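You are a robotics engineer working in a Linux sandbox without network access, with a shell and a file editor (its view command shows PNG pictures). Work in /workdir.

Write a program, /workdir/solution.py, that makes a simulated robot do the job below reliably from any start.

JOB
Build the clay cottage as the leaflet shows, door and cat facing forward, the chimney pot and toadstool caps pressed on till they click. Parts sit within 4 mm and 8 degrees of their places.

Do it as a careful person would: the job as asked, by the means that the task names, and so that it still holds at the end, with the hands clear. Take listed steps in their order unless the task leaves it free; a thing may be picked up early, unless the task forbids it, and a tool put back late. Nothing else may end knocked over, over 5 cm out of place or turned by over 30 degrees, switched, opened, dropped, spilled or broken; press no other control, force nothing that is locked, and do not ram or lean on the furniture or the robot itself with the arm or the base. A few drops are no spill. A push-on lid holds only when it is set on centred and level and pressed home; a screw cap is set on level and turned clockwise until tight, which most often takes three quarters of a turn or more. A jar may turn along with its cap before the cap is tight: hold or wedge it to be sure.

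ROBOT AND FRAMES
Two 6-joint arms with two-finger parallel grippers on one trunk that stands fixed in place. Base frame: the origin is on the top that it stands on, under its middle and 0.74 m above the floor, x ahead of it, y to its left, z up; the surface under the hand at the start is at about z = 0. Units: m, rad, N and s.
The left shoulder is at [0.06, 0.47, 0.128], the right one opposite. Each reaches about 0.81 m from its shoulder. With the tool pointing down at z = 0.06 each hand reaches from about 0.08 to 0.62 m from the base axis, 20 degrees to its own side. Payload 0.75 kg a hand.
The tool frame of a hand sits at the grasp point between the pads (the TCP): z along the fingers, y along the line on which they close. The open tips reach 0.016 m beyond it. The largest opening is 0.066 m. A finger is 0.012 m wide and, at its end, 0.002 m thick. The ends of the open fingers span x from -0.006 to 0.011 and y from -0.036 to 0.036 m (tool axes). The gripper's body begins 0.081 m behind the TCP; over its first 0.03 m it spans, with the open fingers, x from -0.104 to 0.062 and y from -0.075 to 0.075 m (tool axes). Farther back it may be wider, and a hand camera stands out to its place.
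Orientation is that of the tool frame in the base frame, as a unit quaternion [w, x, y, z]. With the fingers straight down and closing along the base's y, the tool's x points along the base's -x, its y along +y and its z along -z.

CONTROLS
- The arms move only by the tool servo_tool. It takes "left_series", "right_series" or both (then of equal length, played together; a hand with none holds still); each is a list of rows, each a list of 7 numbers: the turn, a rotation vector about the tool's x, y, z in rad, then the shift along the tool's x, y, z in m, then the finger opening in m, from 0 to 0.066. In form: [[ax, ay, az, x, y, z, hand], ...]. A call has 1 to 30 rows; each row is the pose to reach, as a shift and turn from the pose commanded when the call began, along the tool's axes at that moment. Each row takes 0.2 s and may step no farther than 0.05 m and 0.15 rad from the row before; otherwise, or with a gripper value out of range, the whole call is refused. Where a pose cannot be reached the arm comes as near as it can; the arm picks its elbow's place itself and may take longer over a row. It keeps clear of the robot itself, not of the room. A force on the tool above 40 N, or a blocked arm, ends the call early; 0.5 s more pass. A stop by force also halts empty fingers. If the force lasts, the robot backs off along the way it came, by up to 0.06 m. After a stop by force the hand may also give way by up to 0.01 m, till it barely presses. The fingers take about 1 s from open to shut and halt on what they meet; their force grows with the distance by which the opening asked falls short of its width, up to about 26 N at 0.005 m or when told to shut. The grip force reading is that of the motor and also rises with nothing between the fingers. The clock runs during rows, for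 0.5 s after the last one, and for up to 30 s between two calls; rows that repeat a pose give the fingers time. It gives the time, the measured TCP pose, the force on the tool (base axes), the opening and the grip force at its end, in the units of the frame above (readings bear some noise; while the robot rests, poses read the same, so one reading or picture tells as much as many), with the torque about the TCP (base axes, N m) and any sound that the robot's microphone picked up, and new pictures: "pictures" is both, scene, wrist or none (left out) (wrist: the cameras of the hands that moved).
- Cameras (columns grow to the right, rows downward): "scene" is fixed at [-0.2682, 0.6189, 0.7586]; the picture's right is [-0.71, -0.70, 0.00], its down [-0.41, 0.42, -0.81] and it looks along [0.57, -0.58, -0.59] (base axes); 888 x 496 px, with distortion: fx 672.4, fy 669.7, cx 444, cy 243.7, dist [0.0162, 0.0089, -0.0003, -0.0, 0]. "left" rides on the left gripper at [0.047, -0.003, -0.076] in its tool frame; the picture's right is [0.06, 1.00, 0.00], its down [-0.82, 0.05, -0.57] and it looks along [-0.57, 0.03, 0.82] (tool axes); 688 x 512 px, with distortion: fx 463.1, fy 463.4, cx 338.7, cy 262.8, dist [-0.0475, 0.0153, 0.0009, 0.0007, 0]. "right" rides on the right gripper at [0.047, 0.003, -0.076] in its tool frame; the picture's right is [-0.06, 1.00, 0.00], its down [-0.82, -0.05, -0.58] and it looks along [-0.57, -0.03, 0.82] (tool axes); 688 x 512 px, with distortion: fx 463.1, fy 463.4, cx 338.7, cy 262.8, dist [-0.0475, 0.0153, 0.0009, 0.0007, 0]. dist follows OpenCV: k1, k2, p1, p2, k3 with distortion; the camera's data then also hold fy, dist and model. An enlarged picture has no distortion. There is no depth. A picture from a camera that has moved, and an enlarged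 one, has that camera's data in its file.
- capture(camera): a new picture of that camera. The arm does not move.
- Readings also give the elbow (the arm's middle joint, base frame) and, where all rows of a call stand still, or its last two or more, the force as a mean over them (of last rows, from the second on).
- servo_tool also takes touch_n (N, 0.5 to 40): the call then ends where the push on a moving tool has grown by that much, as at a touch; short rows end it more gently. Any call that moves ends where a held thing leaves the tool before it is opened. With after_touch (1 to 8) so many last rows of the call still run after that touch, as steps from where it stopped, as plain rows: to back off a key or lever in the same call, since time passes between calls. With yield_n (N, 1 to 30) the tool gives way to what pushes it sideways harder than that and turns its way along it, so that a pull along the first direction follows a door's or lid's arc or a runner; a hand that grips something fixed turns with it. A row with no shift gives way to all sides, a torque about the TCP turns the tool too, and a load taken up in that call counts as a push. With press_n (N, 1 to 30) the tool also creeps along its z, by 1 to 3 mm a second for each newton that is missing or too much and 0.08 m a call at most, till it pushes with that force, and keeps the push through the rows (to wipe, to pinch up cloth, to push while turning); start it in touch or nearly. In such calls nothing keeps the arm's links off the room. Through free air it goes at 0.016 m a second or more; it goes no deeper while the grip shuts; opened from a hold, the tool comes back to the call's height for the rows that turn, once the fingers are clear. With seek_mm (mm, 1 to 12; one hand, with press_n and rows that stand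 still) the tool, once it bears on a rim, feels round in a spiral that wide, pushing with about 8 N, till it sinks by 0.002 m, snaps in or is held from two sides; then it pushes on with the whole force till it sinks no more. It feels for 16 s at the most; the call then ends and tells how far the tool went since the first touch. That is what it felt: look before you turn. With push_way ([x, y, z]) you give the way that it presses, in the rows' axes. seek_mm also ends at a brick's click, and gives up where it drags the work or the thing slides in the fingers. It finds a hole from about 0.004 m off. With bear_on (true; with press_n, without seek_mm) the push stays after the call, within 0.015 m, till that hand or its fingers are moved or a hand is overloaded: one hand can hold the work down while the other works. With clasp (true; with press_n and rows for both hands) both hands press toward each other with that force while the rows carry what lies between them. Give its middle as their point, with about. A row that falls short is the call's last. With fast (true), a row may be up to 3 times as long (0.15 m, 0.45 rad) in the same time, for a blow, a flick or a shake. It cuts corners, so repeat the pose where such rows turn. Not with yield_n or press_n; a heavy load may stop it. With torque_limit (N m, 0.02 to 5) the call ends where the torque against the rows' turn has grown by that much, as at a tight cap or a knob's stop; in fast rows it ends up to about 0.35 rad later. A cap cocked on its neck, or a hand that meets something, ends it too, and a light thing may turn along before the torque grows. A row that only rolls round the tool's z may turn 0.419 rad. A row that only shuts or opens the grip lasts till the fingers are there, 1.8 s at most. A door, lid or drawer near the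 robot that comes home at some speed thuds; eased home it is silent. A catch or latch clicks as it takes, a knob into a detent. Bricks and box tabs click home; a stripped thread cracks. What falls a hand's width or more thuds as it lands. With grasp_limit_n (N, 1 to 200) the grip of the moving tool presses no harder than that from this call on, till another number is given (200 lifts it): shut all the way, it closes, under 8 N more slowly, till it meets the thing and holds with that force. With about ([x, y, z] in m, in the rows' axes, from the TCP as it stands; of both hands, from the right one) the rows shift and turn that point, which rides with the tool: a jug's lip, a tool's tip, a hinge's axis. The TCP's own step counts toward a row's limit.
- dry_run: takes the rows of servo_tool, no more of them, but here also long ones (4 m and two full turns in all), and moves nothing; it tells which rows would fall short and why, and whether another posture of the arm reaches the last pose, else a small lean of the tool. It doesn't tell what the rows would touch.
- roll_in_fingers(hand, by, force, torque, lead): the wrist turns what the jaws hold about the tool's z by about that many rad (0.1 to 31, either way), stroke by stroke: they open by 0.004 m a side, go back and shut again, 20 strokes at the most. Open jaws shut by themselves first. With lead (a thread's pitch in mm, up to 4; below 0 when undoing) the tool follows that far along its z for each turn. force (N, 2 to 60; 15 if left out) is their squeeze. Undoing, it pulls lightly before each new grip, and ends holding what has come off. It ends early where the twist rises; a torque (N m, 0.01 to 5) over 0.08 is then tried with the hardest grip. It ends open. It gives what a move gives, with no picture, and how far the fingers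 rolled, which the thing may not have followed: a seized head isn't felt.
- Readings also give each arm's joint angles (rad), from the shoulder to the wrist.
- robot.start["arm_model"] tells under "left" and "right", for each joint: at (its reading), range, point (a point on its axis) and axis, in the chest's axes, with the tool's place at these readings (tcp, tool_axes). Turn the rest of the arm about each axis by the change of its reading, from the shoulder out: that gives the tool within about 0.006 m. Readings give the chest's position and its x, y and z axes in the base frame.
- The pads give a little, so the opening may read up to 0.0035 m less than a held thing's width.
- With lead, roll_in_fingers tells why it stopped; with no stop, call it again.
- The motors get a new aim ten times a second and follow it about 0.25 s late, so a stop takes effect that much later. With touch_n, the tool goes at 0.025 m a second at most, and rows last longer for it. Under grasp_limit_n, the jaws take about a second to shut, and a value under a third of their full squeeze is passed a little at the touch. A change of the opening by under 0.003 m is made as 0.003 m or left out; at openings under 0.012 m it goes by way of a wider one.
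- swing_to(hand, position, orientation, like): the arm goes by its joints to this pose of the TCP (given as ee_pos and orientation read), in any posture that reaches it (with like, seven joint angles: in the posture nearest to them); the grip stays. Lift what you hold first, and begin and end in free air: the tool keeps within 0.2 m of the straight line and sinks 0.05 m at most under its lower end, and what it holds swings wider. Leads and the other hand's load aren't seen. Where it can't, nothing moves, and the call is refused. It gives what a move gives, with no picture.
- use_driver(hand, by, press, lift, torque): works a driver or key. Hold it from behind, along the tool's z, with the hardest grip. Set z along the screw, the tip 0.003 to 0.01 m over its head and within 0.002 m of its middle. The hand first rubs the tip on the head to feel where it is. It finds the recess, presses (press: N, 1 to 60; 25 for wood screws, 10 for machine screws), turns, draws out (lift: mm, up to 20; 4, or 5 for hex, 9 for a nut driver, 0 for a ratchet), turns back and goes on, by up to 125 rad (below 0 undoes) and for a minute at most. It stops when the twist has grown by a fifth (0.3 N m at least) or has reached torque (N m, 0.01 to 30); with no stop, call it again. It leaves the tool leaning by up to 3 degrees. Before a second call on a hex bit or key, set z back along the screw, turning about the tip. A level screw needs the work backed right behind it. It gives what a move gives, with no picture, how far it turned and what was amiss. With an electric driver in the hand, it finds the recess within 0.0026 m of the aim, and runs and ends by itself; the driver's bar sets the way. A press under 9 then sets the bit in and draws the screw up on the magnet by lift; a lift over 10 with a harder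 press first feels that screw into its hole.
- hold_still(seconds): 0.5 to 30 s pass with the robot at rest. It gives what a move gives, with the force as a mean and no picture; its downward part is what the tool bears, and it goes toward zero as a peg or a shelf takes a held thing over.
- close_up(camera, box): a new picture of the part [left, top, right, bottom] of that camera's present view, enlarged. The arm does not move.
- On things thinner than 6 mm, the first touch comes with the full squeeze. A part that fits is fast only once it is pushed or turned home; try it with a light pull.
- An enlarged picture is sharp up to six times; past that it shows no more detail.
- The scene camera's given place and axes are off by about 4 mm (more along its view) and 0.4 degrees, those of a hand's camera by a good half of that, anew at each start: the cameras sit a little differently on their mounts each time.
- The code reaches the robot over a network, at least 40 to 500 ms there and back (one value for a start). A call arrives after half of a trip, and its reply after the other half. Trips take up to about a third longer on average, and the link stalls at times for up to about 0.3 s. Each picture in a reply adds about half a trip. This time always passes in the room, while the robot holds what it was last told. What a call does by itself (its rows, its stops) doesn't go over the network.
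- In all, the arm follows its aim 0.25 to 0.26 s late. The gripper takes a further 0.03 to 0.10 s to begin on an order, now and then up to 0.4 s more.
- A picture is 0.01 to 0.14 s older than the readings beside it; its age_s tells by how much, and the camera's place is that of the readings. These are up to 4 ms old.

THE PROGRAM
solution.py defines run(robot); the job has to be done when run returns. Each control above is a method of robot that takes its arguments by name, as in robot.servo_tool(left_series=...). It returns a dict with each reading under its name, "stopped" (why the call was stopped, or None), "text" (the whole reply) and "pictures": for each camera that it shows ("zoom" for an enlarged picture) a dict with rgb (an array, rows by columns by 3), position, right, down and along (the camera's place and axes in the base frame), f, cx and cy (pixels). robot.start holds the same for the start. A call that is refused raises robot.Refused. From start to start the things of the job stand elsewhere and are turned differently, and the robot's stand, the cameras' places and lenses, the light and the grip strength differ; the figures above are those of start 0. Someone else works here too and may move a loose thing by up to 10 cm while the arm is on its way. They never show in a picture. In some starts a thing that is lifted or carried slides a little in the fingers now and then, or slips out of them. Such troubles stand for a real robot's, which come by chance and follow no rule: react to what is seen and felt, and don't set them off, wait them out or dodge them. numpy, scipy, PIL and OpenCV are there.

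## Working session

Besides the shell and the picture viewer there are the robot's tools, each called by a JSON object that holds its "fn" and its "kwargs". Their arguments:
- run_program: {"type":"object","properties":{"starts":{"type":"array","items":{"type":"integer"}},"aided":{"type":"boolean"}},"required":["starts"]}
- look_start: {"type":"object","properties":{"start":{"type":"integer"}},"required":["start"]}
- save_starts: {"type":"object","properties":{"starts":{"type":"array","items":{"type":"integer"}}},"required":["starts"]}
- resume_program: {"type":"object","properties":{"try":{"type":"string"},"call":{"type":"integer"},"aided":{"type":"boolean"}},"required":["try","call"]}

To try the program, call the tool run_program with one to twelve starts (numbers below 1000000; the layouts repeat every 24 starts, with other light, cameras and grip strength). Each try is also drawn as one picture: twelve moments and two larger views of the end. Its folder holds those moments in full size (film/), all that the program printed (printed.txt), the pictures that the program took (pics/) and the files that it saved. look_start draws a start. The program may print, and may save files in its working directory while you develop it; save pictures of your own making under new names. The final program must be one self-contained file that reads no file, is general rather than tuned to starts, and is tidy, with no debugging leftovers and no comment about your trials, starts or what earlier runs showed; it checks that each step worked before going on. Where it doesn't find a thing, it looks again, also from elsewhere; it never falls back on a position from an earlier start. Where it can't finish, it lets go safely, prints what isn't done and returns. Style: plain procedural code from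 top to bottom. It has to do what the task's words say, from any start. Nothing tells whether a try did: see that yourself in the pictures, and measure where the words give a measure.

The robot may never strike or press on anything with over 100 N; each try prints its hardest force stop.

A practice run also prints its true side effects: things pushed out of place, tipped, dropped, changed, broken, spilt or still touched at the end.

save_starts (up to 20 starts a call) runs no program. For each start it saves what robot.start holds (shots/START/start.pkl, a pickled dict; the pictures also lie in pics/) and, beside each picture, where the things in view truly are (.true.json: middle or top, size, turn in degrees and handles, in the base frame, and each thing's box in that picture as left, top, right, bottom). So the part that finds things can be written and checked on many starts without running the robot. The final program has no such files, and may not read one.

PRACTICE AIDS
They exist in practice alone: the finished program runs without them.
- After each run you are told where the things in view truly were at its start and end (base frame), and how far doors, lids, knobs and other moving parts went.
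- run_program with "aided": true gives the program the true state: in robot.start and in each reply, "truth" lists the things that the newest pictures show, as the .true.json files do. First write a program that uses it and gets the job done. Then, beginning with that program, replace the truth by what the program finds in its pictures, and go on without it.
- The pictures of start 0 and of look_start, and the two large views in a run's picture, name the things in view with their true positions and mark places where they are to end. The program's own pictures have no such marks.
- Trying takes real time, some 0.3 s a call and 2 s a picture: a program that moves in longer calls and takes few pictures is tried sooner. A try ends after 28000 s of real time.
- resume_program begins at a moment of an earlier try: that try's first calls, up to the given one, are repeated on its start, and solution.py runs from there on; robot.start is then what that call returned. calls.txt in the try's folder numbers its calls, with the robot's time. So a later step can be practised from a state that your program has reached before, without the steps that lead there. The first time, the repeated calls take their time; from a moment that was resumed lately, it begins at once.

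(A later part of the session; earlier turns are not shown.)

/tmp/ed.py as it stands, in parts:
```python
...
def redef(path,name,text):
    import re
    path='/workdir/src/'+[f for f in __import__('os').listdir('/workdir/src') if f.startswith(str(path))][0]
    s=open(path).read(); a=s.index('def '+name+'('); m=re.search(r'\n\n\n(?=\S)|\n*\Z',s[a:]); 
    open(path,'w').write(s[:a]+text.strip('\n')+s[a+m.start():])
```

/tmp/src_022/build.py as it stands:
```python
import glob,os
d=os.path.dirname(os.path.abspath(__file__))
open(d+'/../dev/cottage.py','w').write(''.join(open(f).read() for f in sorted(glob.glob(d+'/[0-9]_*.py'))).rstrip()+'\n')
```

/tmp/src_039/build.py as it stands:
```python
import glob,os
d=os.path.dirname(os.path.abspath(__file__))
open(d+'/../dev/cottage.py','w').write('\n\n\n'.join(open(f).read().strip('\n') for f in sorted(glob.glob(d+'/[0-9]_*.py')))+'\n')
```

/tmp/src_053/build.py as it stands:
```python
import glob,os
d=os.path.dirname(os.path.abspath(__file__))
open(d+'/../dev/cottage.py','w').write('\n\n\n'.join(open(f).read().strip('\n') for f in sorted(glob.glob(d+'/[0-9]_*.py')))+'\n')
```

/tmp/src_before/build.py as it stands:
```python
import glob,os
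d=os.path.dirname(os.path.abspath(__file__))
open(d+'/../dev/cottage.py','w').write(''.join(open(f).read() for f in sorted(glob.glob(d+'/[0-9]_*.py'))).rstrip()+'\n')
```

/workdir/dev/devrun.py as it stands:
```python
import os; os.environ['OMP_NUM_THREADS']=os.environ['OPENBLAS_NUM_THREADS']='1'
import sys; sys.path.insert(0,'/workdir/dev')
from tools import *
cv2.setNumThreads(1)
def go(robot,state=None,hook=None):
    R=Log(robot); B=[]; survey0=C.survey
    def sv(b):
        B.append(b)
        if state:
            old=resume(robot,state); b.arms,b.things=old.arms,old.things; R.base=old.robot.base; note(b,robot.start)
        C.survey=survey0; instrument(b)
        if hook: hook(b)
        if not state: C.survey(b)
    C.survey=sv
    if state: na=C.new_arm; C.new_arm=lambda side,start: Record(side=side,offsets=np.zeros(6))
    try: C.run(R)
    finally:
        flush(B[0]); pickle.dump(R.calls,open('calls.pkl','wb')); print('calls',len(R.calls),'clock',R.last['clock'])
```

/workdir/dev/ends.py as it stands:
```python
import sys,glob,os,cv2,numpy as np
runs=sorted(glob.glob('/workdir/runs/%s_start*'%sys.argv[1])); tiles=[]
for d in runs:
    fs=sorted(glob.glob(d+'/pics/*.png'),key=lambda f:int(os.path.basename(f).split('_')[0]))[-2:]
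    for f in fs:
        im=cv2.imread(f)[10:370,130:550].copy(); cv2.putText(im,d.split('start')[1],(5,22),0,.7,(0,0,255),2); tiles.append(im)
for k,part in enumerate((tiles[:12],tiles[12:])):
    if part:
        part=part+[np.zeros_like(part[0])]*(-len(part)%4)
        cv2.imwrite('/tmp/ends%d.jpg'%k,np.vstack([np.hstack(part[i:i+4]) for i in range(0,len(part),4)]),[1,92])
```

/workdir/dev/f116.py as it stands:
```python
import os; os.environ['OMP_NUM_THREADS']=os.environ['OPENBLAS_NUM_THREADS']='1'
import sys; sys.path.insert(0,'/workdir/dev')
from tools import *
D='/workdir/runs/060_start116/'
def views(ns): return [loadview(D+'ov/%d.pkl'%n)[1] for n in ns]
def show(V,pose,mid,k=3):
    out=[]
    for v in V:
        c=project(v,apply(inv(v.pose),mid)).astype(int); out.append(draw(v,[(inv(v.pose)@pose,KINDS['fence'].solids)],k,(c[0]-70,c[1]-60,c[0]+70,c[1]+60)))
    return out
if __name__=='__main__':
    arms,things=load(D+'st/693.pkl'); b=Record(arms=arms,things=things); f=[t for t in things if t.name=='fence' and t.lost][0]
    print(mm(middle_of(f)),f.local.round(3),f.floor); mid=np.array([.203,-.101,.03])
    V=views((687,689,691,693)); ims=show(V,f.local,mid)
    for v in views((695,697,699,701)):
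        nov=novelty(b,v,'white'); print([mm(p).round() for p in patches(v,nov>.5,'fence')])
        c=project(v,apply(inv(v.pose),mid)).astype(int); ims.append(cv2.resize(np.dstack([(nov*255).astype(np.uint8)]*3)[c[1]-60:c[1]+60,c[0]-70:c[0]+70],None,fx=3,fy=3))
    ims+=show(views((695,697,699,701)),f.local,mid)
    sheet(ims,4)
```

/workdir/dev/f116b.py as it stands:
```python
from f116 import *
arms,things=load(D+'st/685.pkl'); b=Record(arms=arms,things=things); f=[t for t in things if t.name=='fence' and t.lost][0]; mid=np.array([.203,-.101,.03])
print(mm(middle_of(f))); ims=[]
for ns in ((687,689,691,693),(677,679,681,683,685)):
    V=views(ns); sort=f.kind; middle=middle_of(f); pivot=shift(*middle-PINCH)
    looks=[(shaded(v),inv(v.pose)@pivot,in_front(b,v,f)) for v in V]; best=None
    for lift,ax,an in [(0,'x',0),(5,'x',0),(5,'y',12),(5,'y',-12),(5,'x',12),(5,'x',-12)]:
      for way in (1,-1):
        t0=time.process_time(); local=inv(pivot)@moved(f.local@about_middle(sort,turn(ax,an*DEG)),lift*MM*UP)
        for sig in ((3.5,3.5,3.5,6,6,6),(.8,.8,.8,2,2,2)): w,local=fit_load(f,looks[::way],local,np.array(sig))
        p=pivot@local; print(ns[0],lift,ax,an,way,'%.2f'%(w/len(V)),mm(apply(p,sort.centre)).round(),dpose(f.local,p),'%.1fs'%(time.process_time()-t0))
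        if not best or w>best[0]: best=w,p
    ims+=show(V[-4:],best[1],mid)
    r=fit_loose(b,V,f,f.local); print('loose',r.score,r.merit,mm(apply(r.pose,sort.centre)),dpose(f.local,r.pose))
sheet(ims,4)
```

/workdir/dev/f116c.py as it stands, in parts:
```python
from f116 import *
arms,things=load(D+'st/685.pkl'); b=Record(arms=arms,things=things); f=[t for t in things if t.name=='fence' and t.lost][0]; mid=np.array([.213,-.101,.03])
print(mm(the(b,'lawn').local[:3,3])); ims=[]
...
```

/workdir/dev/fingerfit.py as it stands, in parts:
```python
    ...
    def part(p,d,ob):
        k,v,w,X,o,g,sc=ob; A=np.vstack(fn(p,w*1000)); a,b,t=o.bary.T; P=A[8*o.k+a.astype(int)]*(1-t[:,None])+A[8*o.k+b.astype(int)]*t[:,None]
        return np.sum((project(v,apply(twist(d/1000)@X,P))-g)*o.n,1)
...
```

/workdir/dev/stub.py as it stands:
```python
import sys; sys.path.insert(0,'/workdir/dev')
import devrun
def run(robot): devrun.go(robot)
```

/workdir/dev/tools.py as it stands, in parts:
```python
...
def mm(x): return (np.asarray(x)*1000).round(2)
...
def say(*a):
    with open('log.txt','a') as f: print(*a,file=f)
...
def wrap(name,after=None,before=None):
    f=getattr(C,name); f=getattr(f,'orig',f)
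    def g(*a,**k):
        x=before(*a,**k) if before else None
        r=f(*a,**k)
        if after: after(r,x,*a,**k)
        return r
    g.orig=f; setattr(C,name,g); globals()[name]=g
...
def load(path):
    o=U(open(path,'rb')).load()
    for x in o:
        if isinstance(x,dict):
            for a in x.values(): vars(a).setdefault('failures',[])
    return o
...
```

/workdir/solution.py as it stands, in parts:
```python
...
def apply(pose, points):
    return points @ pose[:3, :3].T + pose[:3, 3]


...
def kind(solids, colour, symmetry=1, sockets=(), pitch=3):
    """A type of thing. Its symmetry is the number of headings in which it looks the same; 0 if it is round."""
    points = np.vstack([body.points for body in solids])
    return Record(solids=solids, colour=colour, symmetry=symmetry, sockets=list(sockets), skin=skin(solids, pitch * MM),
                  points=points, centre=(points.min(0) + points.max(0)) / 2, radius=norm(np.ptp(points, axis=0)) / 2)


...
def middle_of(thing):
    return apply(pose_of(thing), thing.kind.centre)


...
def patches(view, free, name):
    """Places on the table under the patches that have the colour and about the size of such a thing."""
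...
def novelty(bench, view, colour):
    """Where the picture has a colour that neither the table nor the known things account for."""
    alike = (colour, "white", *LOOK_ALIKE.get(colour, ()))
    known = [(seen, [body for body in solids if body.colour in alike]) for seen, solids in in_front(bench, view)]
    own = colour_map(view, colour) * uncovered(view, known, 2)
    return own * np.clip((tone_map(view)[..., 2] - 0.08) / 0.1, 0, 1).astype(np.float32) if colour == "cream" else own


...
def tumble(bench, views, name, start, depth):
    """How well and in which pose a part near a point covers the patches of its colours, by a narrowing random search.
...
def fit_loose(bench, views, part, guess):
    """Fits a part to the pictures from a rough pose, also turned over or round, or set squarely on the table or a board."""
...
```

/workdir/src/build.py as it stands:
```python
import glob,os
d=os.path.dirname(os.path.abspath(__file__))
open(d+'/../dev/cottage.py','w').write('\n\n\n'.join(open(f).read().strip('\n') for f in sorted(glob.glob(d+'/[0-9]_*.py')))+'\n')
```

View /workdir/v/a.png

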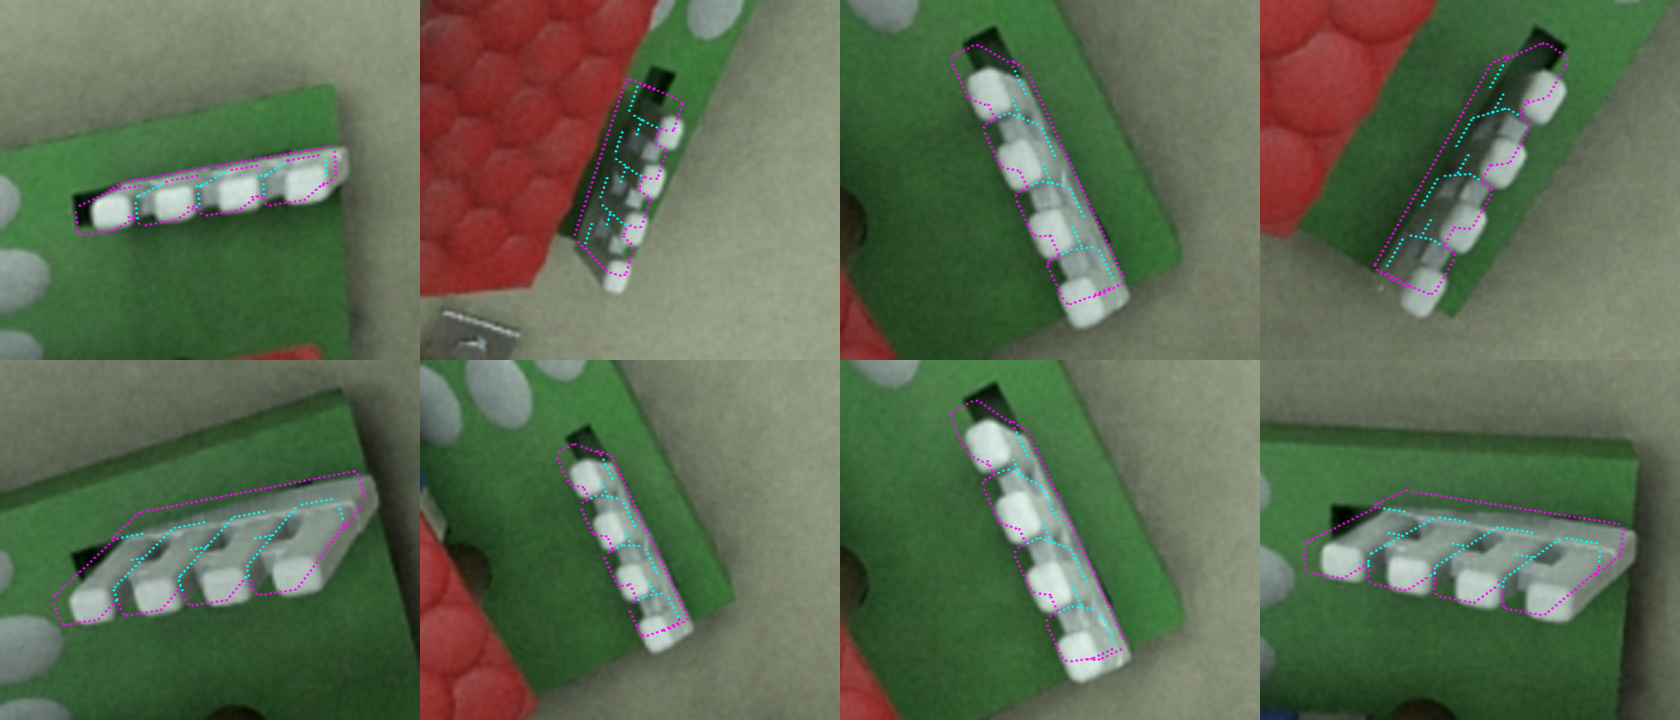

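```bash
cd /workdir/dev; sed -i "s/^print(mm(middle_of(f))); ims=\[\]/print(mm(middle_of(f))); ims=[]; mid=middle_of(f)\nfor a in arms.values(): a.parked=True/" f116b.py; python3 f116b.py
```

```text
[ 214.76 -104.63   24.63]
687 0 x 0 1 0.43 [214. -99.  30.] [-11.9  -0.3   6.1] [ 0.7 19.  -1.7] 0.2s
687 0 x 0 -1 0.26 [ 210. -102.   27.] [-5.8 -8.2  3.3] [-10.7   9.6   1.1] 0.2s
687 5 x 0 1 0.39 [ 214. -100.   29.] [-10.5  -0.3   5.5] [ 0.7 16.6 -2.2] 0.2s
687 5 x 0 -1 0.31 [210. -99.  30.] [-12.4  -8.    7.1] [-11.2  20.1   0.7] 0.3s
687 5 y 12 1 0.44 [214. -99.  30.] [-12.2  -0.3   6.7] [ 0.8 19.5 -1.5] 0.3s
687 5 y 12 -1 0.32 [210. -99.  30.] [-11.8  -7.9   6.8] [-11.   19.    0.5] 0.3s
687 5 y -12 1 0.29 [ 213. -104.   31.] [-2.7 -1.6  6.3] [-0.9  5.8 -3.8] 0.2s
687 5 y -12 -1 0.10 [ 210. -108.   26.] [ 4.9 -7.9  1.9] [-9.7 -5.5  3.3] 0.2s
687 5 x 12 1 0.19 [ 214. -101.   35.] [-4.9  4.2 11.4] [14.1  3.4 -2. ] 0.2s
687 5 x 12 -1 0.26 [ 213. -103.   28.] [-3.9 -1.7  3.6] [-0.7  7.1  0.6] 0.2s
687 5 x -12 1 0.45 [214. -99.  30.] [-12.2  -0.3   6.4] [ 0.7 19.5 -1.6] 0.2s
687 5 x -12 -1 0.32 [210. -99.  30.] [-12.3  -7.7   6.9] [-10.8  19.8   0.5] 0.2s
loose 0.4384866229217791 0.42637762 [214.02 -98.83  29.79] [-12.1  -0.2   6.2] [ 29.8  -1.2 175.9]
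677 0 x 0 1 0.36 [ 214. -101.   30.] [-8.5 -0.1  6.4] [-0.  14.  -2.1] 0.3s
677 0 x 0 -1 0.43 [214. -99.  31.] [-12.1   0.1   7.4] [ 0.8 19.5 -1.4] 0.3s
677 5 x 0 1 0.38 [ 215. -100.   31.] [-10.1   0.4   6.8] [ 0.9 16.3 -2.1] 0.3s
677 5 x 0 -1 0.43 [214. -99.  31.] [-12.    0.1   7.4] [ 0.8 19.3 -1.4] 0.3s
677 5 y 12 1 0.39 [215. -99.  31.] [-11.2   0.4   7.2] [ 1.  17.9 -1.7] 0.3s
677 5 y 12 -1 0.43 [214. -99.  31.] [-12.    0.1   7.4] [ 0.8 19.5 -1.4] 0.3s
677 5 y -12 1 0.28 [ 214. -103.   31.] [-3.8 -0.8  6.1] [-0.7  7.6 -2.3] 0.3s
677 5 y -12 -1 0.15 [ 216. -106.   31.] [1.6 4.3 6.5] [ 9.4 -0.5 -7.4] 0.3s
677 5 x 12 1 0.19 [ 215. -102.   32.] [-2.1  3.9  7.8] [10.9 -2.2 -2.2] 0.3s
677 5 x 12 -1 0.42 [214. -99.  31.] [-11.6   0.2   7.1] [ 0.9 18.8 -1.3] 0.3s
677 5 x -12 1 0.36 [ 215. -100.   31.] [-9.3  0.3  6.6] [ 0.7 15.  -2.4] 0.3s
677 5 x -12 -1 0.43 [214. -99.  31.] [-12.    0.1   7.4] [ 0.8 19.5 -1.4] 0.3s
loose 0.3575526782600603 0.39026472 [ 214.47 -100.7    30.47] [-8.5 -0.1  6.4] [-0.  14.  -2.1]
```

View /workdir/v/a.png

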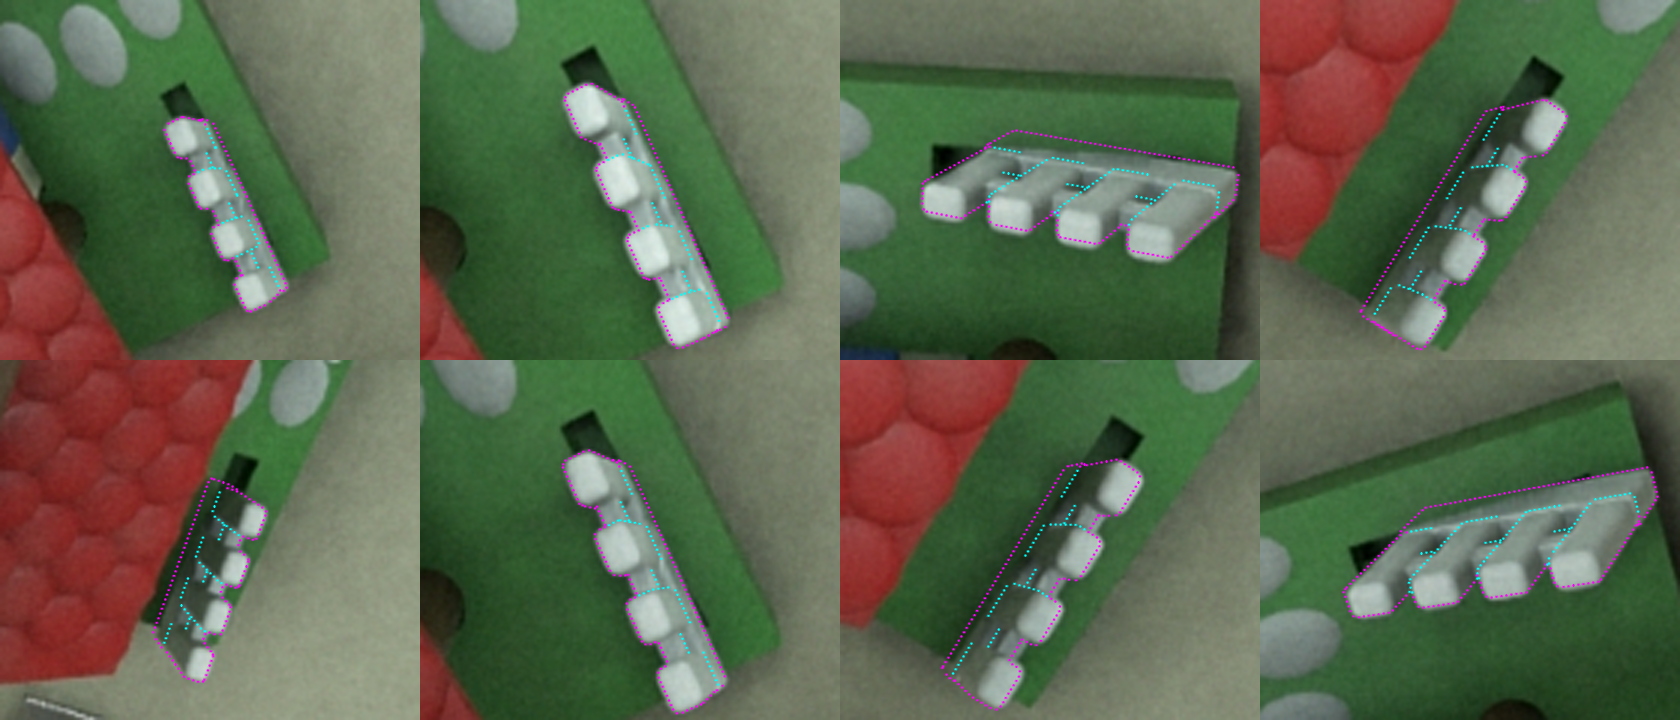

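```bash
cd /workdir; cat > /tmp/e3.py <<'E'
import sys; sys.path.insert(0,'/workdir/dev')
from ed import *
redef(5,'make_out','''
def make_out(bench, views, part, start):
    """The best fit of a part that lies anyhow near a point, or is just askew where it was; None if it does not seem to be there."""
    first = tumble(bench, views, part.name, start, 0.05)
    cover, pose = max(first, tumble(bench, views, part.name, apply(first[1], part.kind.centre), 0.006), key=lambda fit: fit[0])
    guesses = ([pose] if cover > 0.2 else []) + ([part.local] if norm(middle_of(part) - start) < 0.025 else [])
    fits = [fit_loose(bench, views, part, guess) for guess in guesses]
    return max((fit for fit in fits if fit.score > 0.3), key=lambda fit: fit.score + fit.merit, default=None)
''')
E
python3 /tmp/e3.py; python3 src/build.py
cat > dev/f116d.py <<'E'
from f116 import *
arms,things=load(D+'st/685.pkl'); b=Record(arms=arms,things=things); f=[t for t in things if t.name=='fence' and t.lost][0]
for a in arms.values(): a.parked=True
for ns in ((687,689,691,693),(695,697,699,701)):
    V=views(ns); start=np.r_[patches(V[0],novelty(b,V[0],'white')>.5,'fence')[0],f.kind.centre[2]]
    r=make_out(b,V,f,start); print(mm(start),r and (r.score,r.merit,mm(apply(r.pose,f.kind.centre)),np.degrees(np.arccos(r.pose[2,2]))))
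E
cd dev; python3 f116d.py; cd ..; cp dev/stub_116.py solution.py
```

```text
[216.05 -94.27  19.  ] (0.4384866229217791, np.float32(0.42637762), array([214.02, -98.83,  29.79]), np.float64(19.3715046003461))
[216.14 -93.95  19.  ] (0.4538757813863605, np.float32(0.43016538), array([214.04, -99.01,  30.47]), np.float64(19.385819792332583))
```

{"fn": "resume_program", "kwargs": {"try": "055_start116", "call": 673}}

```text
start 116: the program ran to its end; ended at 1237 s after 59 calls; force stops 0; side effects: none; picture: runs/061_start116/film.png
truly, at the start (base frame, m): cottage lawn middle [0.266, -0.171, 0.008], turned -89.0 degrees; battery tea light middle [0.102, -0.162, 0.018], turned 154.0 degrees; blue door wall middle [0.215, 0.004, 0.039], turned 0.0 degrees; window wall middle [0.215, 0.039, 0.039], turned 0.0 degrees; window wall middle [0.215, 0.073, 0.039], turned 0.0 degrees; window wall middle [0.215, 0.107, 0.039], turned 0.0 degrees; corner log middle [0.196, -0.346, 0.039], turned -90.0 degrees; corner log middle [0.196, -0.39, 0.039], turned -90.0 degrees; corner log middle [0.244, -0.346, 0.039], turned -90.0 degrees; corner log middle [0.244, -0.39, 0.039], turned -90.0 degrees; cottage roof middle [0.333, 0.087, 0.028], turned 168.0 degrees; toadstool stem middle [0.385, -0.248, 0.023], turned 79.0 degrees; toadstool stem middle [0.134, -0.046, 0.023], turned 119.0 degrees; picket fence middle [0.215, 0.175, 0.024], turned 0.0 degrees; picket fence middle [0.215, 0.141, 0.024], turned 0.0 degrees; cat figure middle [0.324, -0.489, 0.026], turned 137.0 degrees
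truly, at the end (base frame, m): cottage lawn middle [0.266, -0.171, 0.008], turned -89.0 degrees; battery tea light middle [0.28, -0.146, 0.023], turned 83.0 degrees; blue door wall middle [0.244, -0.147, 0.039], turned -89.0 degrees; window wall middle [0.317, -0.145, 0.039], turned 91.0 degrees; window wall middle [0.28, -0.11, 0.039], turned 1.0 degrees; corner log middle [0.316, -0.109, 0.039], turned -43.0 degrees; corner log middle [0.244, -0.111, 0.039], turned -134.0 degrees; corner log middle [0.245, -0.183, 0.039], turned -119.0 degrees; cottage roof middle [0.28, -0.145, 0.094], turned -89.0 degrees; toadstool stem middle [0.271, -0.243, 0.028], turned 89.0 degrees; toadstool stem middle [0.317, -0.23, 0.028], turned -145.0 degrees; picket fence middle [0.204, -0.189, 0.024], turned -89.0 degrees; picket fence middle [0.202, -0.106, 0.024], turned -89.0 degrees; cat figure middle [0.217, -0.24, 0.031], turned -89.0 degrees; chimney pot middle [0.311, -0.181, 0.12], turned -73.0 degrees; toadstool cap middle [0.271, -0.243, 0.052], turned -125.0 degrees
The cottage is built.
calls 59 clock 1237.1
```

```bash
cd /workdir; cp dev/cottage_055.py solution.py; grep -v "glide\|    obs\|None\|seat [rpc]\|part roof" runs/061_start116/log.txt | cut -c1-180 | head -70
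```

```text
  inspect #675
   snap #677 right
    seat fence s0.38 n81 sh0.44
    seat fence s0.51 n76 sh0.44
   snap #679 right
    seat fence s0.15 n75 sh0.44
    seat fence s0.32 n79 sh0.44
   snap #681 right
    seat fence s0.24 n97 sh0.43
   snap #683 right
    seat fence s0.24 n100 sh0.44
   snap #685 right
    seat fence s0.14 n107 sh0.47
 TROUBLE #685 the fence does not sit in its place
BRING ['fence'] #685
  find fence #685 t=1143
   snap #687 right
   snap #689 right
   snap #691 right
   snap #693 right
 plan fence right cost 5.7 grip 10.0 to lawn [-66. -62.   5.] cpu 1.1
  pick fence #693 t=1157
   snap #696 right
   snap #704 right
    load fence True w43.1 | 0.49 [-0.3 -0.2 -0.3] [-0.5  0.1  0.3] | 0.49 [-0.2 -0.2 -0.4] [-0.6  0.1  0.2]
BRING ['fence'] #704
  examine #704
   snap #708 right
   snap #709 left
    SIDE fence True [0. 0. 0.] [0. 0. 0.] [1.01, 1.01, 1.01, 1.01, 1.01]
 plan fence right cost 1.6 grip 10.0 to lawn [-66. -62.   5.] cpu 0.1
  put fence #710 t=1202
   snap #713 right
    load fence True w43.1 | 0.49 [-0.2 -0.3 -0.3] [-0.5  0.1  0.2] | 0.48 [-0.2 -0.2 -0.5] [-0.8  0.1  0.2]
   snap #716 right
    load fence True w43.1 | 0.54 [-0.2 -0.3 -0.2] [-0.4  0.1  0.3] | 0.54 [-0.2 -0.2 -0.4] [-0.6  0.   0.2]
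   lower True
   snap #726 right
    part fence s0.52 n220 sh0.51 [0. 0. 0.] [ 0.  0. -0.]
  inspect #726
   snap #729 right
    seat fence s0.57 n84 sh0.45
    seat fence s0.49 n74 sh0.43
   snap #731 right
    seat fence s0.32 n74 sh0.44
    seat fence s0.33 n78 sh0.43
  INSPECTED [('roof', [-0.6, 0.0, -1.6], np.float64(0.5))]
The cottage is built.
```

```bash
cd /workdir; python3 - <<'E'
s=open('/workdir/dev/tools.py').read()
if "wrap('room_needed'" not in s:
    s=s.replace("    TR=[]\n","""    MOST=[0]
    wrap('room_needed',lambda r,x,tool,spots,most,growth: MOST.__setitem__(0,(most,[round(s[1]*1e3) for s in spots])))
    wrap('travel',lambda r,x,bench,arm,goal: say('     travel',arm.side,arm.load and arm.load.name,'legs',n()-x[0],'most',MOST[0],'cpu %.1f'%(time.process_time()-x[1])),lambda *a:(n(),time.process_time()))
    TR=[]
""",1)
    open('/workdir/dev/tools.py','w').write(s)
E
cat dev/brief.sh; cp dev/stub.py solution.py; df -h /workdir | tail -1; free -m | head -2
```

```text
#!/bin/bash
# brief.sh RUN : short account of each try
for d in /workdir/runs/$1_start*; do echo "== $(basename $d) picks $(grep -c '^  pick' $d/log.txt) seeks $(grep -c SEEK $d/log.txt) misfits $(grep -c 'lower False' $d/log.txt) last: $(grep BRING $d/log.txt | tail -1)"; grep "TROUBLE\|^  find" $d/log.txt | sed 's/ TROUBLE //; s/the //g' | tr '\n' ';' | cut -c1-${2:-500}; echo; grep -v "^Trying\|^inspect" $d/printed.txt | tail -3 | cut -c1-300; done
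/dev/vda        252G   32G   51G  39% /
               total        used        free      shared  buff/cache   available
Mem:            3984         416        3356          13         491        3568
```

{"fn": "run_program", "kwargs": {"starts": [116,124,133,141,142,117]}}

```text
start 116: the program ran to its end; ended at 1214 s after 732 calls; force stops 0; side effects: none; picture: runs/062_start116/film.png
truly, at the start (base frame, m): cottage lawn middle [0.266, -0.171, 0.008], turned -89.0 degrees; battery tea light middle [0.102, -0.162, 0.018], turned 154.0 degrees; blue door wall middle [0.215, 0.004, 0.039], turned 0.0 degrees; window wall middle [0.215, 0.039, 0.039], turned 0.0 degrees; window wall middle [0.215, 0.073, 0.039], turned 0.0 degrees; window wall middle [0.215, 0.107, 0.039], turned 0.0 degrees; corner log middle [0.196, -0.346, 0.039], turned -90.0 degrees; corner log middle [0.196, -0.39, 0.039], turned -90.0 degrees; corner log middle [0.244, -0.346, 0.039], turned -90.0 degrees; corner log middle [0.244, -0.39, 0.039], turned -90.0 degrees; cottage roof middle [0.333, 0.087, 0.028], turned 168.0 degrees; toadstool stem middle [0.385, -0.248, 0.023], turned 79.0 degrees; toadstool stem middle [0.134, -0.046, 0.023], turned 119.0 degrees; picket fence middle [0.215, 0.175, 0.024], turned 0.0 degrees; picket fence middle [0.215, 0.141, 0.024], turned 0.0 degrees; cat figure middle [0.324, -0.489, 0.026], turned 137.0 degrees
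truly, at the end (base frame, m): cottage lawn middle [0.266, -0.171, 0.008], turned -89.0 degrees; blue door wall middle [0.243, -0.147, 0.039], turned -89.0 degrees; window wall middle [0.28, -0.11, 0.039], turned 1.0 degrees; corner log middle [0.316, -0.109, 0.039], turned -44.0 degrees; corner log middle [0.244, -0.111, 0.039], turned -134.0 degrees; corner log middle [0.246, -0.183, 0.039], turned -119.0 degrees; cottage roof middle [0.28, -0.146, 0.094], turned -89.0 degrees; toadstool stem middle [0.271, -0.243, 0.028], turned 85.0 degrees; toadstool stem middle [0.317, -0.23, 0.028], turned -155.0 degrees; picket fence middle [0.204, -0.188, 0.024], turned -89.0 degrees; picket fence middle [0.203, -0.107, 0.024], turned -89.0 degrees; cat figure middle [0.217, -0.24, 0.031], turned -89.0 degrees; chimney pot middle [0.311, -0.181, 0.12], turned -74.0 degrees; toadstool cap middle [0.271, -0.243, 0.052], turned -141.0 degrees; toadstool cap middle [0.317, -0.23, 0.052], turned 98.0 degrees; orange t-shirt middle [0.288, 0.535, 0.022], its own corners (two of the hem, then the upper outer ends) [[0.338, 0.558, 0.003], [0.284, 0.529, 0.002], [0.256, 0.597, 0.001], [0.332, 0.42, 0.002]], the middle of its top edge [0.243, 0.5, 0.002], 22% lying open
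The cottage is built.
calls 732 clock 1214.3

start 124: the program ran to its end; ended at 1559 s after 836 calls; force stops 0; side effects: none; picture: runs/062_start124/film.png
truly, at the start (base frame, m): cottage lawn middle [0.31, -0.127, 0.008], turned -74.0 degrees; battery tea light middle [0.032, 0.167, 0.018], turned 60.0 degrees; blue door wall middle [0.215, 0.054, 0.039], turned 0.0 degrees; window wall middle [0.215, 0.089, 0.039], turned 0.0 degrees; window wall middle [0.215, 0.123, 0.039], turned 0.0 degrees; window wall middle [0.215, 0.157, 0.039], turned 0.0 degrees; corner log middle [0.196, -0.296, 0.039], turned -90.0 degrees; corner log middle [0.196, -0.34, 0.039], turned -90.0 degrees; corner log middle [0.244, -0.296, 0.039], turned -90.0 degrees; corner log middle [0.244, -0.34, 0.039], turned -90.0 degrees; cottage roof middle [0.472, 0.22, 0.028], turned 151.0 degrees; toadstool stem middle [0.354, -0.412, 0.023], turned -175.0 degrees; toadstool stem middle [0.381, -0.276, 0.023], turned 43.0 degrees; picket fence middle [0.215, 0.225, 0.024], turned 0.0 degrees; picket fence middle [0.215, 0.191, 0.024], turned 0.0 degrees; cat figure middle [0.164, -0.187, 0.026], turned -27.0 degrees
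truly, at the end (base frame, m): cottage lawn middle [0.31, -0.127, 0.008], turned -74.0 degrees; battery tea light middle [0.318, -0.098, 0.023], turned -48.0 degrees; window wall middle [0.307, -0.064, 0.039], turned 16.0 degrees; window wall middle [0.328, -0.134, 0.039], turned 16.0 degrees; corner log middle [0.343, -0.054, 0.039], turned -28.0 degrees; corner log middle [0.273, -0.075, 0.039], turned -119.0 degrees; corner log middle [0.293, -0.144, 0.039], turned -104.0 degrees; cottage roof middle [0.317, -0.099, 0.094], turned -74.0 degrees; picket fence middle [0.255, -0.16, 0.024], turned -74.0 degrees; picket fence middle [0.232, -0.081, 0.024], turned -74.0 degrees; cat figure middle [0.28, -0.207, 0.031], turned -74.0 degrees; chimney pot middle [0.356, -0.125, 0.12], turned -68.0 degrees; toadstool cap middle [0.334, -0.195, 0.052], turned -127.0 degrees; orange t-shirt middle [0.288, 0.585, 0.022], its own corners (two of the hem, then the upper outer ends) [[0.338, 0.609, 0.003], [0.284, 0.579, 0.002], [0.255, 0.647, 0.001], [0.332, 0.47, 0.002]], the middle of its top edge [0.243, 0.55, 0.002], 22% lying open; button box middle [0.275, -0.651, 0.014], turned -85.0 degrees; magnet box middle [0.18, -0.651, 0.015], turned -94.0 degrees
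The cottage is built.
calls 836 clock 1558.4

start 133: the program ran to its end; ended at 1256 s after 764 calls; force stops 0; side effects: none; picture: runs/062_start133/film.png
truly, at the start (base frame, m): cottage lawn middle [0.365, -0.159, 0.008], turned 43.0 degrees; battery tea light middle [0.385, 0.146, 0.018], turned 100.0 degrees; blue door wall middle [0.265, 0.004, 0.039], turned 0.0 degrees; window wall middle [0.265, 0.039, 0.039], turned 0.0 degrees; window wall middle [0.265, 0.073, 0.039], turned 0.0 degrees; window wall middle [0.265, 0.107, 0.039], turned 0.0 degrees; corner log middle [0.246, -0.346, 0.039], turned -90.0 degrees; corner log middle [0.246, -0.39, 0.039], turned -90.0 degrees; corner log middle [0.294, -0.346, 0.039], turned -90.0 degrees; corner log middle [0.294, -0.39, 0.039], turned -90.0 degrees; cottage roof middle [0.525, 0.26, 0.028], turned -135.0 degrees; toadstool stem middle [0.348, -0.406, 0.023], turned -86.0 degrees; toadstool stem middle [0.417, -0.337, 0.023], turned 18.0 degrees; picket fence middle [0.265, 0.175, 0.024], turned 0.0 degrees; picket fence middle [0.265, 0.141, 0.024], turned 0.0 degrees; cat figure middle [0.294, -0.517, 0.026], turned -112.0 degrees
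truly, at the end (base frame, m): cottage lawn middle [0.365, -0.159, 0.008], turned 43.0 degrees; battery tea light middle [0.337, -0.166, 0.023], turned 55.0 degrees; blue door wall middle [0.363, -0.194, 0.039], turned 43.0 degrees; window wall middle [0.311, -0.14, 0.039], turned 43.0 degrees; window wall middle [0.31, -0.191, 0.039], turned 133.0 degrees; window wall middle [0.362, -0.141, 0.039], turned 133.0 degrees; corner log middle [0.285, -0.164, 0.039], turned -1.0 degrees; corner log middle [0.335, -0.216, 0.039], turned -107.0 degrees; corner log middle [0.338, -0.115, 0.039], turned -34.0 degrees; corner log middle [0.387, -0.167, 0.039], turned -170.0 degrees; cottage roof middle [0.335, -0.166, 0.094], turned 43.0 degrees; toadstool stem middle [0.414, -0.107, 0.028], turned 112.0 degrees; toadstool stem middle [0.374, -0.082, 0.028], turned -29.0 degrees; picket fence middle [0.419, -0.194, 0.024], turned 43.0 degrees; picket fence middle [0.359, -0.249, 0.024], turned 43.0 degrees; cat figure middle [0.449, -0.149, 0.031], turned 43.0 degrees
The cottage is built.
calls 764 clock 1255.8

start 141: the program ran to its end; ended at 1254 s after 789 calls; force stops 0; side effects: none; picture: runs/062_start141/film.png
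truly, at the start (base frame, m): cottage lawn middle [0.188, -0.143, 0.008], turned 104.0 degrees; battery tea light middle [0.229, 0.251, 0.018], turned -87.0 degrees; blue door wall middle [0.265, 0.004, 0.039], turned 0.0 degrees; window wall middle [0.265, 0.039, 0.039], turned 0.0 degrees; window wall middle [0.265, 0.073, 0.039], turned 0.0 degrees; window wall middle [0.265, 0.107, 0.039], turned 0.0 degrees; corner log middle [0.246, -0.346, 0.039], turned -90.0 degrees; corner log middle [0.246, -0.39, 0.039], turned -90.0 degrees; corner log middle [0.294, -0.346, 0.039], turned -90.0 degrees; corner log middle [0.294, -0.39, 0.039], turned -90.0 degrees; cottage roof middle [0.538, 0.144, 0.028], turned 179.0 degrees; toadstool stem middle [0.368, -0.366, 0.023], turned 172.0 degrees; toadstool stem middle [0.419, -0.471, 0.023], turned 179.0 degrees; picket fence middle [0.265, 0.175, 0.024], turned 0.0 degrees; picket fence middle [0.265, 0.141, 0.024], turned 0.0 degrees; cat figure middle [0.167, -0.393, 0.026], turned 67.0 degrees
truly, at the end (base frame, m): cottage lawn middle [0.188, -0.143, 0.008], turned 104.0 degrees; battery tea light middle [0.18, -0.171, 0.023], turned -107.0 degrees; blue door wall middle [0.216, -0.163, 0.039], turned 103.0 degrees; window wall middle [0.145, -0.18, 0.039], turned 103.0 degrees; window wall middle [0.188, -0.206, 0.039], turned 14.0 degrees; window wall middle [0.171, -0.137, 0.039], turned 14.0 degrees; corner log middle [0.153, -0.215, 0.039], turned -16.0 degrees; corner log middle [0.223, -0.198, 0.039], turned -122.0 degrees; corner log middle [0.136, -0.145, 0.039], turned -62.0 degrees; corner log middle [0.206, -0.128, 0.039], turned -121.0 degrees; cottage roof middle [0.18, -0.172, 0.094], turned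 103.0 degrees; toadstool stem middle [0.126, -0.097, 0.028], turned -141.0 degrees; picket fence middle [0.245, -0.114, 0.024], turned 104.0 degrees; picket fence middle [0.264, -0.193, 0.024], turned 103.0 degrees; cat figure middle [0.222, -0.065, 0.031], turned 104.0 degrees; chimney pot middle [0.143, -0.144, 0.12], turned -167.0 degrees
The cottage is built.
calls 789 clock 1253.6

start 142: the program ran to its end; ended at 1419 s after 800 calls; force stops 0; side effects: none; picture: runs/062_start142/film.png
truly, at the start (base frame, m): cottage lawn middle [0.147, -0.13, 0.008], turned -92.0 degrees; battery tea light middle [0.096, 0.041, 0.018], turned 139.0 degrees; blue door wall middle [0.215, 0.054, 0.039], turned 0.0 degrees; window wall middle [0.215, 0.089, 0.039], turned 0.0 degrees; window wall middle [0.215, 0.123, 0.039], turned 0.0 degrees; window wall middle [0.215, 0.157, 0.039], turned 0.0 degrees; corner log middle [0.196, -0.296, 0.039], turned -90.0 degrees; corner log middle [0.196, -0.34, 0.039], turned -90.0 degrees; corner log middle [0.244, -0.296, 0.039], turned -90.0 degrees; corner log middle [0.244, -0.34, 0.039], turned -90.0 degrees; cottage roof middle [0.342, 0.278, 0.028], turned 104.0 degrees; toadstool stem middle [0.355, -0.255, 0.023], turned 73.0 degrees; toadstool stem middle [0.398, -0.405, 0.023], turned -26.0 degrees; picket fence middle [0.215, 0.225, 0.024], turned 0.0 degrees; picket fence middle [0.215, 0.191, 0.024], turned 0.0 degrees; cat figure middle [0.404, -0.274, 0.026], turned 65.0 degrees
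truly, at the end (base frame, m): cottage lawn middle [0.147, -0.129, 0.008], turned -92.0 degrees; battery tea light middle [0.163, -0.106, 0.023], turned -153.0 degrees; blue door wall middle [0.125, -0.103, 0.039], turned -92.0 degrees; window wall middle [0.164, -0.069, 0.039], turned -2.0 degrees; window wall middle [0.161, -0.141, 0.039], turned -2.0 degrees; corner log middle [0.2, -0.07, 0.039], turned -47.0 degrees; corner log middle [0.129, -0.067, 0.039], turned -62.0 degrees; corner log middle [0.125, -0.14, 0.039], turned -122.0 degrees; cottage roof middle [0.164, -0.105, 0.094], turned -92.0 degrees; picket fence middle [0.084, -0.143, 0.024], turned -92.0 degrees; picket fence middle [0.087, -0.061, 0.024], turned 88.0 degrees; cat figure middle [0.094, -0.196, 0.031], turned -91.0 degrees; chimney pot middle [0.193, -0.142, 0.12], turned 88.0 degrees; toadstool cap middle [0.148, -0.202, 0.052], turned -130.0 degrees; orange t-shirt middle [0.288, 0.585, 0.022], its own corners (two of the hem, then the upper outer ends) [[0.338, 0.608, 0.003], [0.284, 0.579, 0.002], [0.256, 0.647, 0.001], [0.332, 0.47, 0.002]], the middle of its top edge [0.243, 0.55, 0.002], 22% lying open; button box middle [0.275, -0.651, 0.014], turned -85.0 degrees
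The cottage is built.
calls 800 clock 1418.5

start 117: the program ran to its end; ended at 1254 s after 792 calls; force stops 0; side effects: none; picture: runs/062_start117/film.png
truly, at the start (base frame, m): cottage lawn middle [0.188, -0.143, 0.008], turned 104.0 degrees; battery tea light middle [0.229, 0.251, 0.018], turned -87.0 degrees; blue door wall middle [0.265, 0.004, 0.039], turned 0.0 degrees; window wall middle [0.265, 0.039, 0.039], turned 0.0 degrees; window wall middle [0.265, 0.073, 0.039], turned 0.0 degrees; window wall middle [0.265, 0.107, 0.039], turned 0.0 degrees; corner log middle [0.246, -0.346, 0.039], turned -90.0 degrees; corner log middle [0.246, -0.39, 0.039], turned -90.0 degrees; corner log middle [0.294, -0.346, 0.039], turned -90.0 degrees; corner log middle [0.294, -0.39, 0.039], turned -90.0 degrees; cottage roof middle [0.538, 0.144, 0.028], turned 179.0 degrees; toadstool stem middle [0.368, -0.366, 0.023], turned 172.0 degrees; toadstool stem middle [0.419, -0.471, 0.023], turned 179.0 degrees; picket fence middle [0.265, 0.175, 0.024], turned 0.0 degrees; picket fence middle [0.265, 0.141, 0.024], turned 0.0 degrees; cat figure middle [0.167, -0.393, 0.026], turned 67.0 degrees
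truly, at the end (base frame, m): cottage lawn middle [0.188, -0.143, 0.008], turned 104.0 degrees; battery tea light middle [0.18, -0.171, 0.023], turned -141.0 degrees; blue door wall middle [0.217, -0.163, 0.039], turned 104.0 degrees; window wall middle [0.145, -0.18, 0.039], turned 103.0 degrees; window wall middle [0.188, -0.207, 0.039], turned 14.0 degrees; window wall middle [0.171, -0.136, 0.039], turned 14.0 degrees; corner log middle [0.153, -0.215, 0.039], turned -46.0 degrees; corner log middle [0.223, -0.198, 0.039], turned -121.0 degrees; corner log middle [0.136, -0.145, 0.039], turned -62.0 degrees; corner log middle [0.206, -0.128, 0.039], turned -107.0 degrees; cottage roof middle [0.179, -0.172, 0.094], turned 103.0 degrees; toadstool stem middle [0.168, -0.075, 0.028], turned 171.0 degrees; toadstool stem middle [0.125, -0.097, 0.028], turned 51.0 degrees; picket fence middle [0.245, -0.114, 0.024], turned 103.0 degrees; picket fence middle [0.265, -0.193, 0.024], turned 103.0 degrees; cat figure middle [0.222, -0.066, 0.031], turned 104.0 degrees
The cottage is built.
calls 792 clock 1253.9
```

```bash
cd /workdir; cp dev/cottage_055.py solution.py; for d in runs/062_*; do echo $d; grep "TROUBLE\|STOPPED\|REFUSED\|Stopping" $d/log.txt | cut -c1-140; grep "     travel" $d/log.txt | awk '{k=$5" "$7; c[k]++; cpu+=$NF} END{for(k in c) printf "%s:%d  ",k,c[k]; print "cpu",cpu}'; done
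```

```text
runs/062_start116
3 (0.025,:24  2 (0.025,:11  1 (0.025,:29  cpu 11.6
runs/062_start117
 TROUBLE #215 the door may have slid in the fingers
   STOPPED #392 servo_tool stopped in row 3 (right hand): it sank and bears again, or is held from two sides; the commanded pose is now the 
 TROUBLE #630 the cap is not where it was
3 (0.025,:26  2 (0.025,:6  1 (0.025,:47  cpu 11.4
runs/062_start124
 TROUBLE #33 the light is not where it was
   REFUSED #751 swing_to it found no way there; nothing moved
6 (0.025,:1  3 (0.025,:20  2 (0.025,:11  1 (0.025,:47  cpu 11.4
runs/062_start133
   STOPPED #238 servo_tool stopped in row 3 (right hand): it sank and bears again, or is held from two sides; the commanded pose is now the 
3 (0.025,:27  2 (0.025,:8  1 (0.025,:33  cpu 11.8
runs/062_start141
 TROUBLE #226 the door may have slid in the fingers
 TROUBLE #410 the roof is not where it was
   REFUSED #434 swing_to it found no way there; nothing moved
 TROUBLE #692 the cat may have slid in the fingers
6 (0.025,:1  3 (0.025,:23  2 (0.025,:7  1 (0.025,:49  cpu 12.6
runs/062_start142
 TROUBLE #32 the light is not where it was
 TROUBLE #199 the door may have slid in the fingers
   STOPPED #306 servo_tool stopped in row 3 (left hand): it sank and bears again, or is held from two sides; the commanded pose is now the m
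 TROUBLE #439 the pot may have slid in the fingers
   REFUSED #478 swing_to it found no way there; nothing moved
   STOPPED #789 servo_tool stopped in row 3 (right hand): it sank and bears again, or is held from two sides; the commanded pose is now the 
5 (0.025,:1  3 (0.025,:22  2 (0.025,:13  1 (0.025,:41  cpu 11.7
```

```bash
cd /workdir; python3 dev/ends.py 062; python3 src/build.py; python3 dev/unused.py; awk 'length>132{print FILENAME": "FNR": "length}' dev/cottage.py; grep -n -i "start [0-9]\|trial\|debug\|open(\|truth\|pickle\|print(" dev/cottage.py; head -32 dev/cottage.py; diff dev/cottage_055.py dev/cottage.py | head -120
```

```text
unused def run
longest 132 over 140: 0 over 120: 63
487:    trials = np.vstack([np.zeros(6), random.normal(size=(1500, 6))])
491:        columns = np.clip(np.rint(trials @ effect.T) + reach + 1, 0, 2 * reach + 2).astype(int)
492:        worth = soft[np.arange(len(effect)), columns].mean(1) - 0.002 * np.sum(trials * trials, 1)
493:        best = trials[np.argsort(-worth)[:40]]
495:        trials = np.vstack([best, np.repeat(best, 20, 0) + random.normal(size=(800, 6)) @ scatter])
2025:            print("Trying again, because", trouble)
2064:        print("The cottage is built.")
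2067:        print("Stopping, because", trouble)
2068:        print("Not done:", ", ".join(name for name in undone if name in LEAFLET) or "the last check")
"""Builds the clay cottage of the leaflet with two arms and their hand cameras.

The cameras survey the table, which also calibrates the arms. Each part is then looked at, picked up,
lined up over its place by sight, lowered in and checked. Poses are 4 x 4 matrices in metres; the
dimensions of the parts are written in millimetres.
"""
from contextlib import suppress
from itertools import product
from types import SimpleNamespace as Record

import cv2
import numpy as np
from numpy.linalg import inv, norm
from scipy.spatial import ConvexHull
from scipy.spatial.transform import Rotation

MM = 0.001
DEG = np.pi / 180
UP = np.array([0.0, 0.0, 1.0])


class Trouble(Exception):
    """A step did not work out."""


class NoWay(Trouble):
    """A hand cannot get to a pose."""


# ---------------------------------------------------------------- poses

def frame(rotation=np.eye(3), position=(0, 0, 0)):
1160c1160
<     """The best fit of a part that lies anyhow near a point; None if it does not seem to be there."""
---
>     """The best fit of a part that lies anyhow near a point, or is just askew where it was; None if it does not seem to be there."""
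1163,1164c1163,1165
<     fit = fit_loose(bench, views, part, pose) if cover > 0.2 else None
<     return fit if fit and fit.score > 0.3 else None
---
>     guesses = ([pose] if cover > 0.2 else []) + ([part.local] if norm(middle_of(part) - start) < 0.025 else [])
>     fits = [fit_loose(bench, views, part, guess) for guess in guesses]
>     return max((fit for fit in fits if fit.score > 0.3), key=lambda fit: fit.score + fit.merit, default=None)
1408a1410,1415
> def room_needed(tool, tight_spots, most, growth):
>     """The room that a swinging hand needs. It may be less near the ends of its way, where there is no more."""
>     return min(most, *[room + growth * (norm(tool[:2, 3] - pose[:2, 3]) + 0.04 * norm(tool[:3, :3] - pose[:3, :3]))
>                        for pose, room in tight_spots])
> 
> 
1410c1417
<     """Takes the hand to a pose in free air, over the things that are in the way."""
---
>     """Takes the hand to a pose in free air, over the things that are in the way, and well clear of them if it can."""
1413c1420
<     margin = min(0.018, *[clearance(pose, shape, points) - 0.002 for pose in (arm.local, goal)])
---
>     tight_spots = [(pose, clearance(pose, shape, points) - 0.002) for pose in (arm.local, goal)]
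1421c1428
<     for way in ways:
---
>     for (most, growth), way in product(((0.025, 0.2), (0.018, 0)), ways):
1423,1424c1430,1432
<         steps = (a + (b - a) * part for a, b in legs for part in np.linspace(0, 1, int(np.abs(b - a).max() / 0.05) + 3))
<         if all(clearance(forward(arm.side, q), shape, points) > margin for q in steps):
---
>         steps = (a + (b - a) * part for a, b in legs for part in np.linspace(0, 1, int(np.abs(b - a).max() / 0.04) + 3))
>         tools = (forward(arm.side, q) for q in steps)
>         if all(clearance(tool, shape, points) > room_needed(tool, tight_spots, most, growth) for tool in tools):
1961a1970,1991
> def seated_fit(bench, view, part):
>     """How a part fits a picture in its place. Only the roof has play there."""
>     return observe_part(bench, view, part) if part.name == "roof" else fit_part(bench, view, part, part.local, SNUG)
> 
> 
> def scores(fits):
>     """How well a part fits each picture in which it shows."""
>     return [fit.score for fit in fits if fit and fit.share > 0.2]
> 
> 
> def look_closer(bench, arm, part, fits):
>     """Looks at a doubtful part from three more sides. Unless it fits most of the pictures, it is not in its place."""
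>     for around in (0, 70, -70):
>         with suppress(NoWay):
>             view = look_at(bench, arm, middle_of(part), 0.24, around)
>             update_base(bench, view, base_of(part))
>             fits += (seated_fit(bench, view, part),)
>     if np.median(scores(fits)) < GOOD_FIT:
>         lose(part)
>         raise Trouble("the " + part.name + " does not sit in its place")
> 
> 
1963c1993
<     """Looks the cottage over from two sides. A part that should show well and does not is looked for."""
---
>     """Looks the cottage over from two sides, and more closely at a part that does not show as it should."""
1971c2001
<         fits.append([observe_part(bench, view, part) for part in parts])
---
>         fits.append([seated_fit(bench, view, part) for part in parts])
1975,1977c2005,2007
<     for part, views in zip(parts, zip(*fits)):
<         if not any(map(good, views)) and any(fit and fit.share > 0.5 for fit in views):
<             confirm(bench, arm, part)
---
>     for part, own in zip(parts, zip(*fits)):
>         if min(scores(own), default=1) < GOOD_FIT:
>             look_closer(bench, arm, part, own)
```

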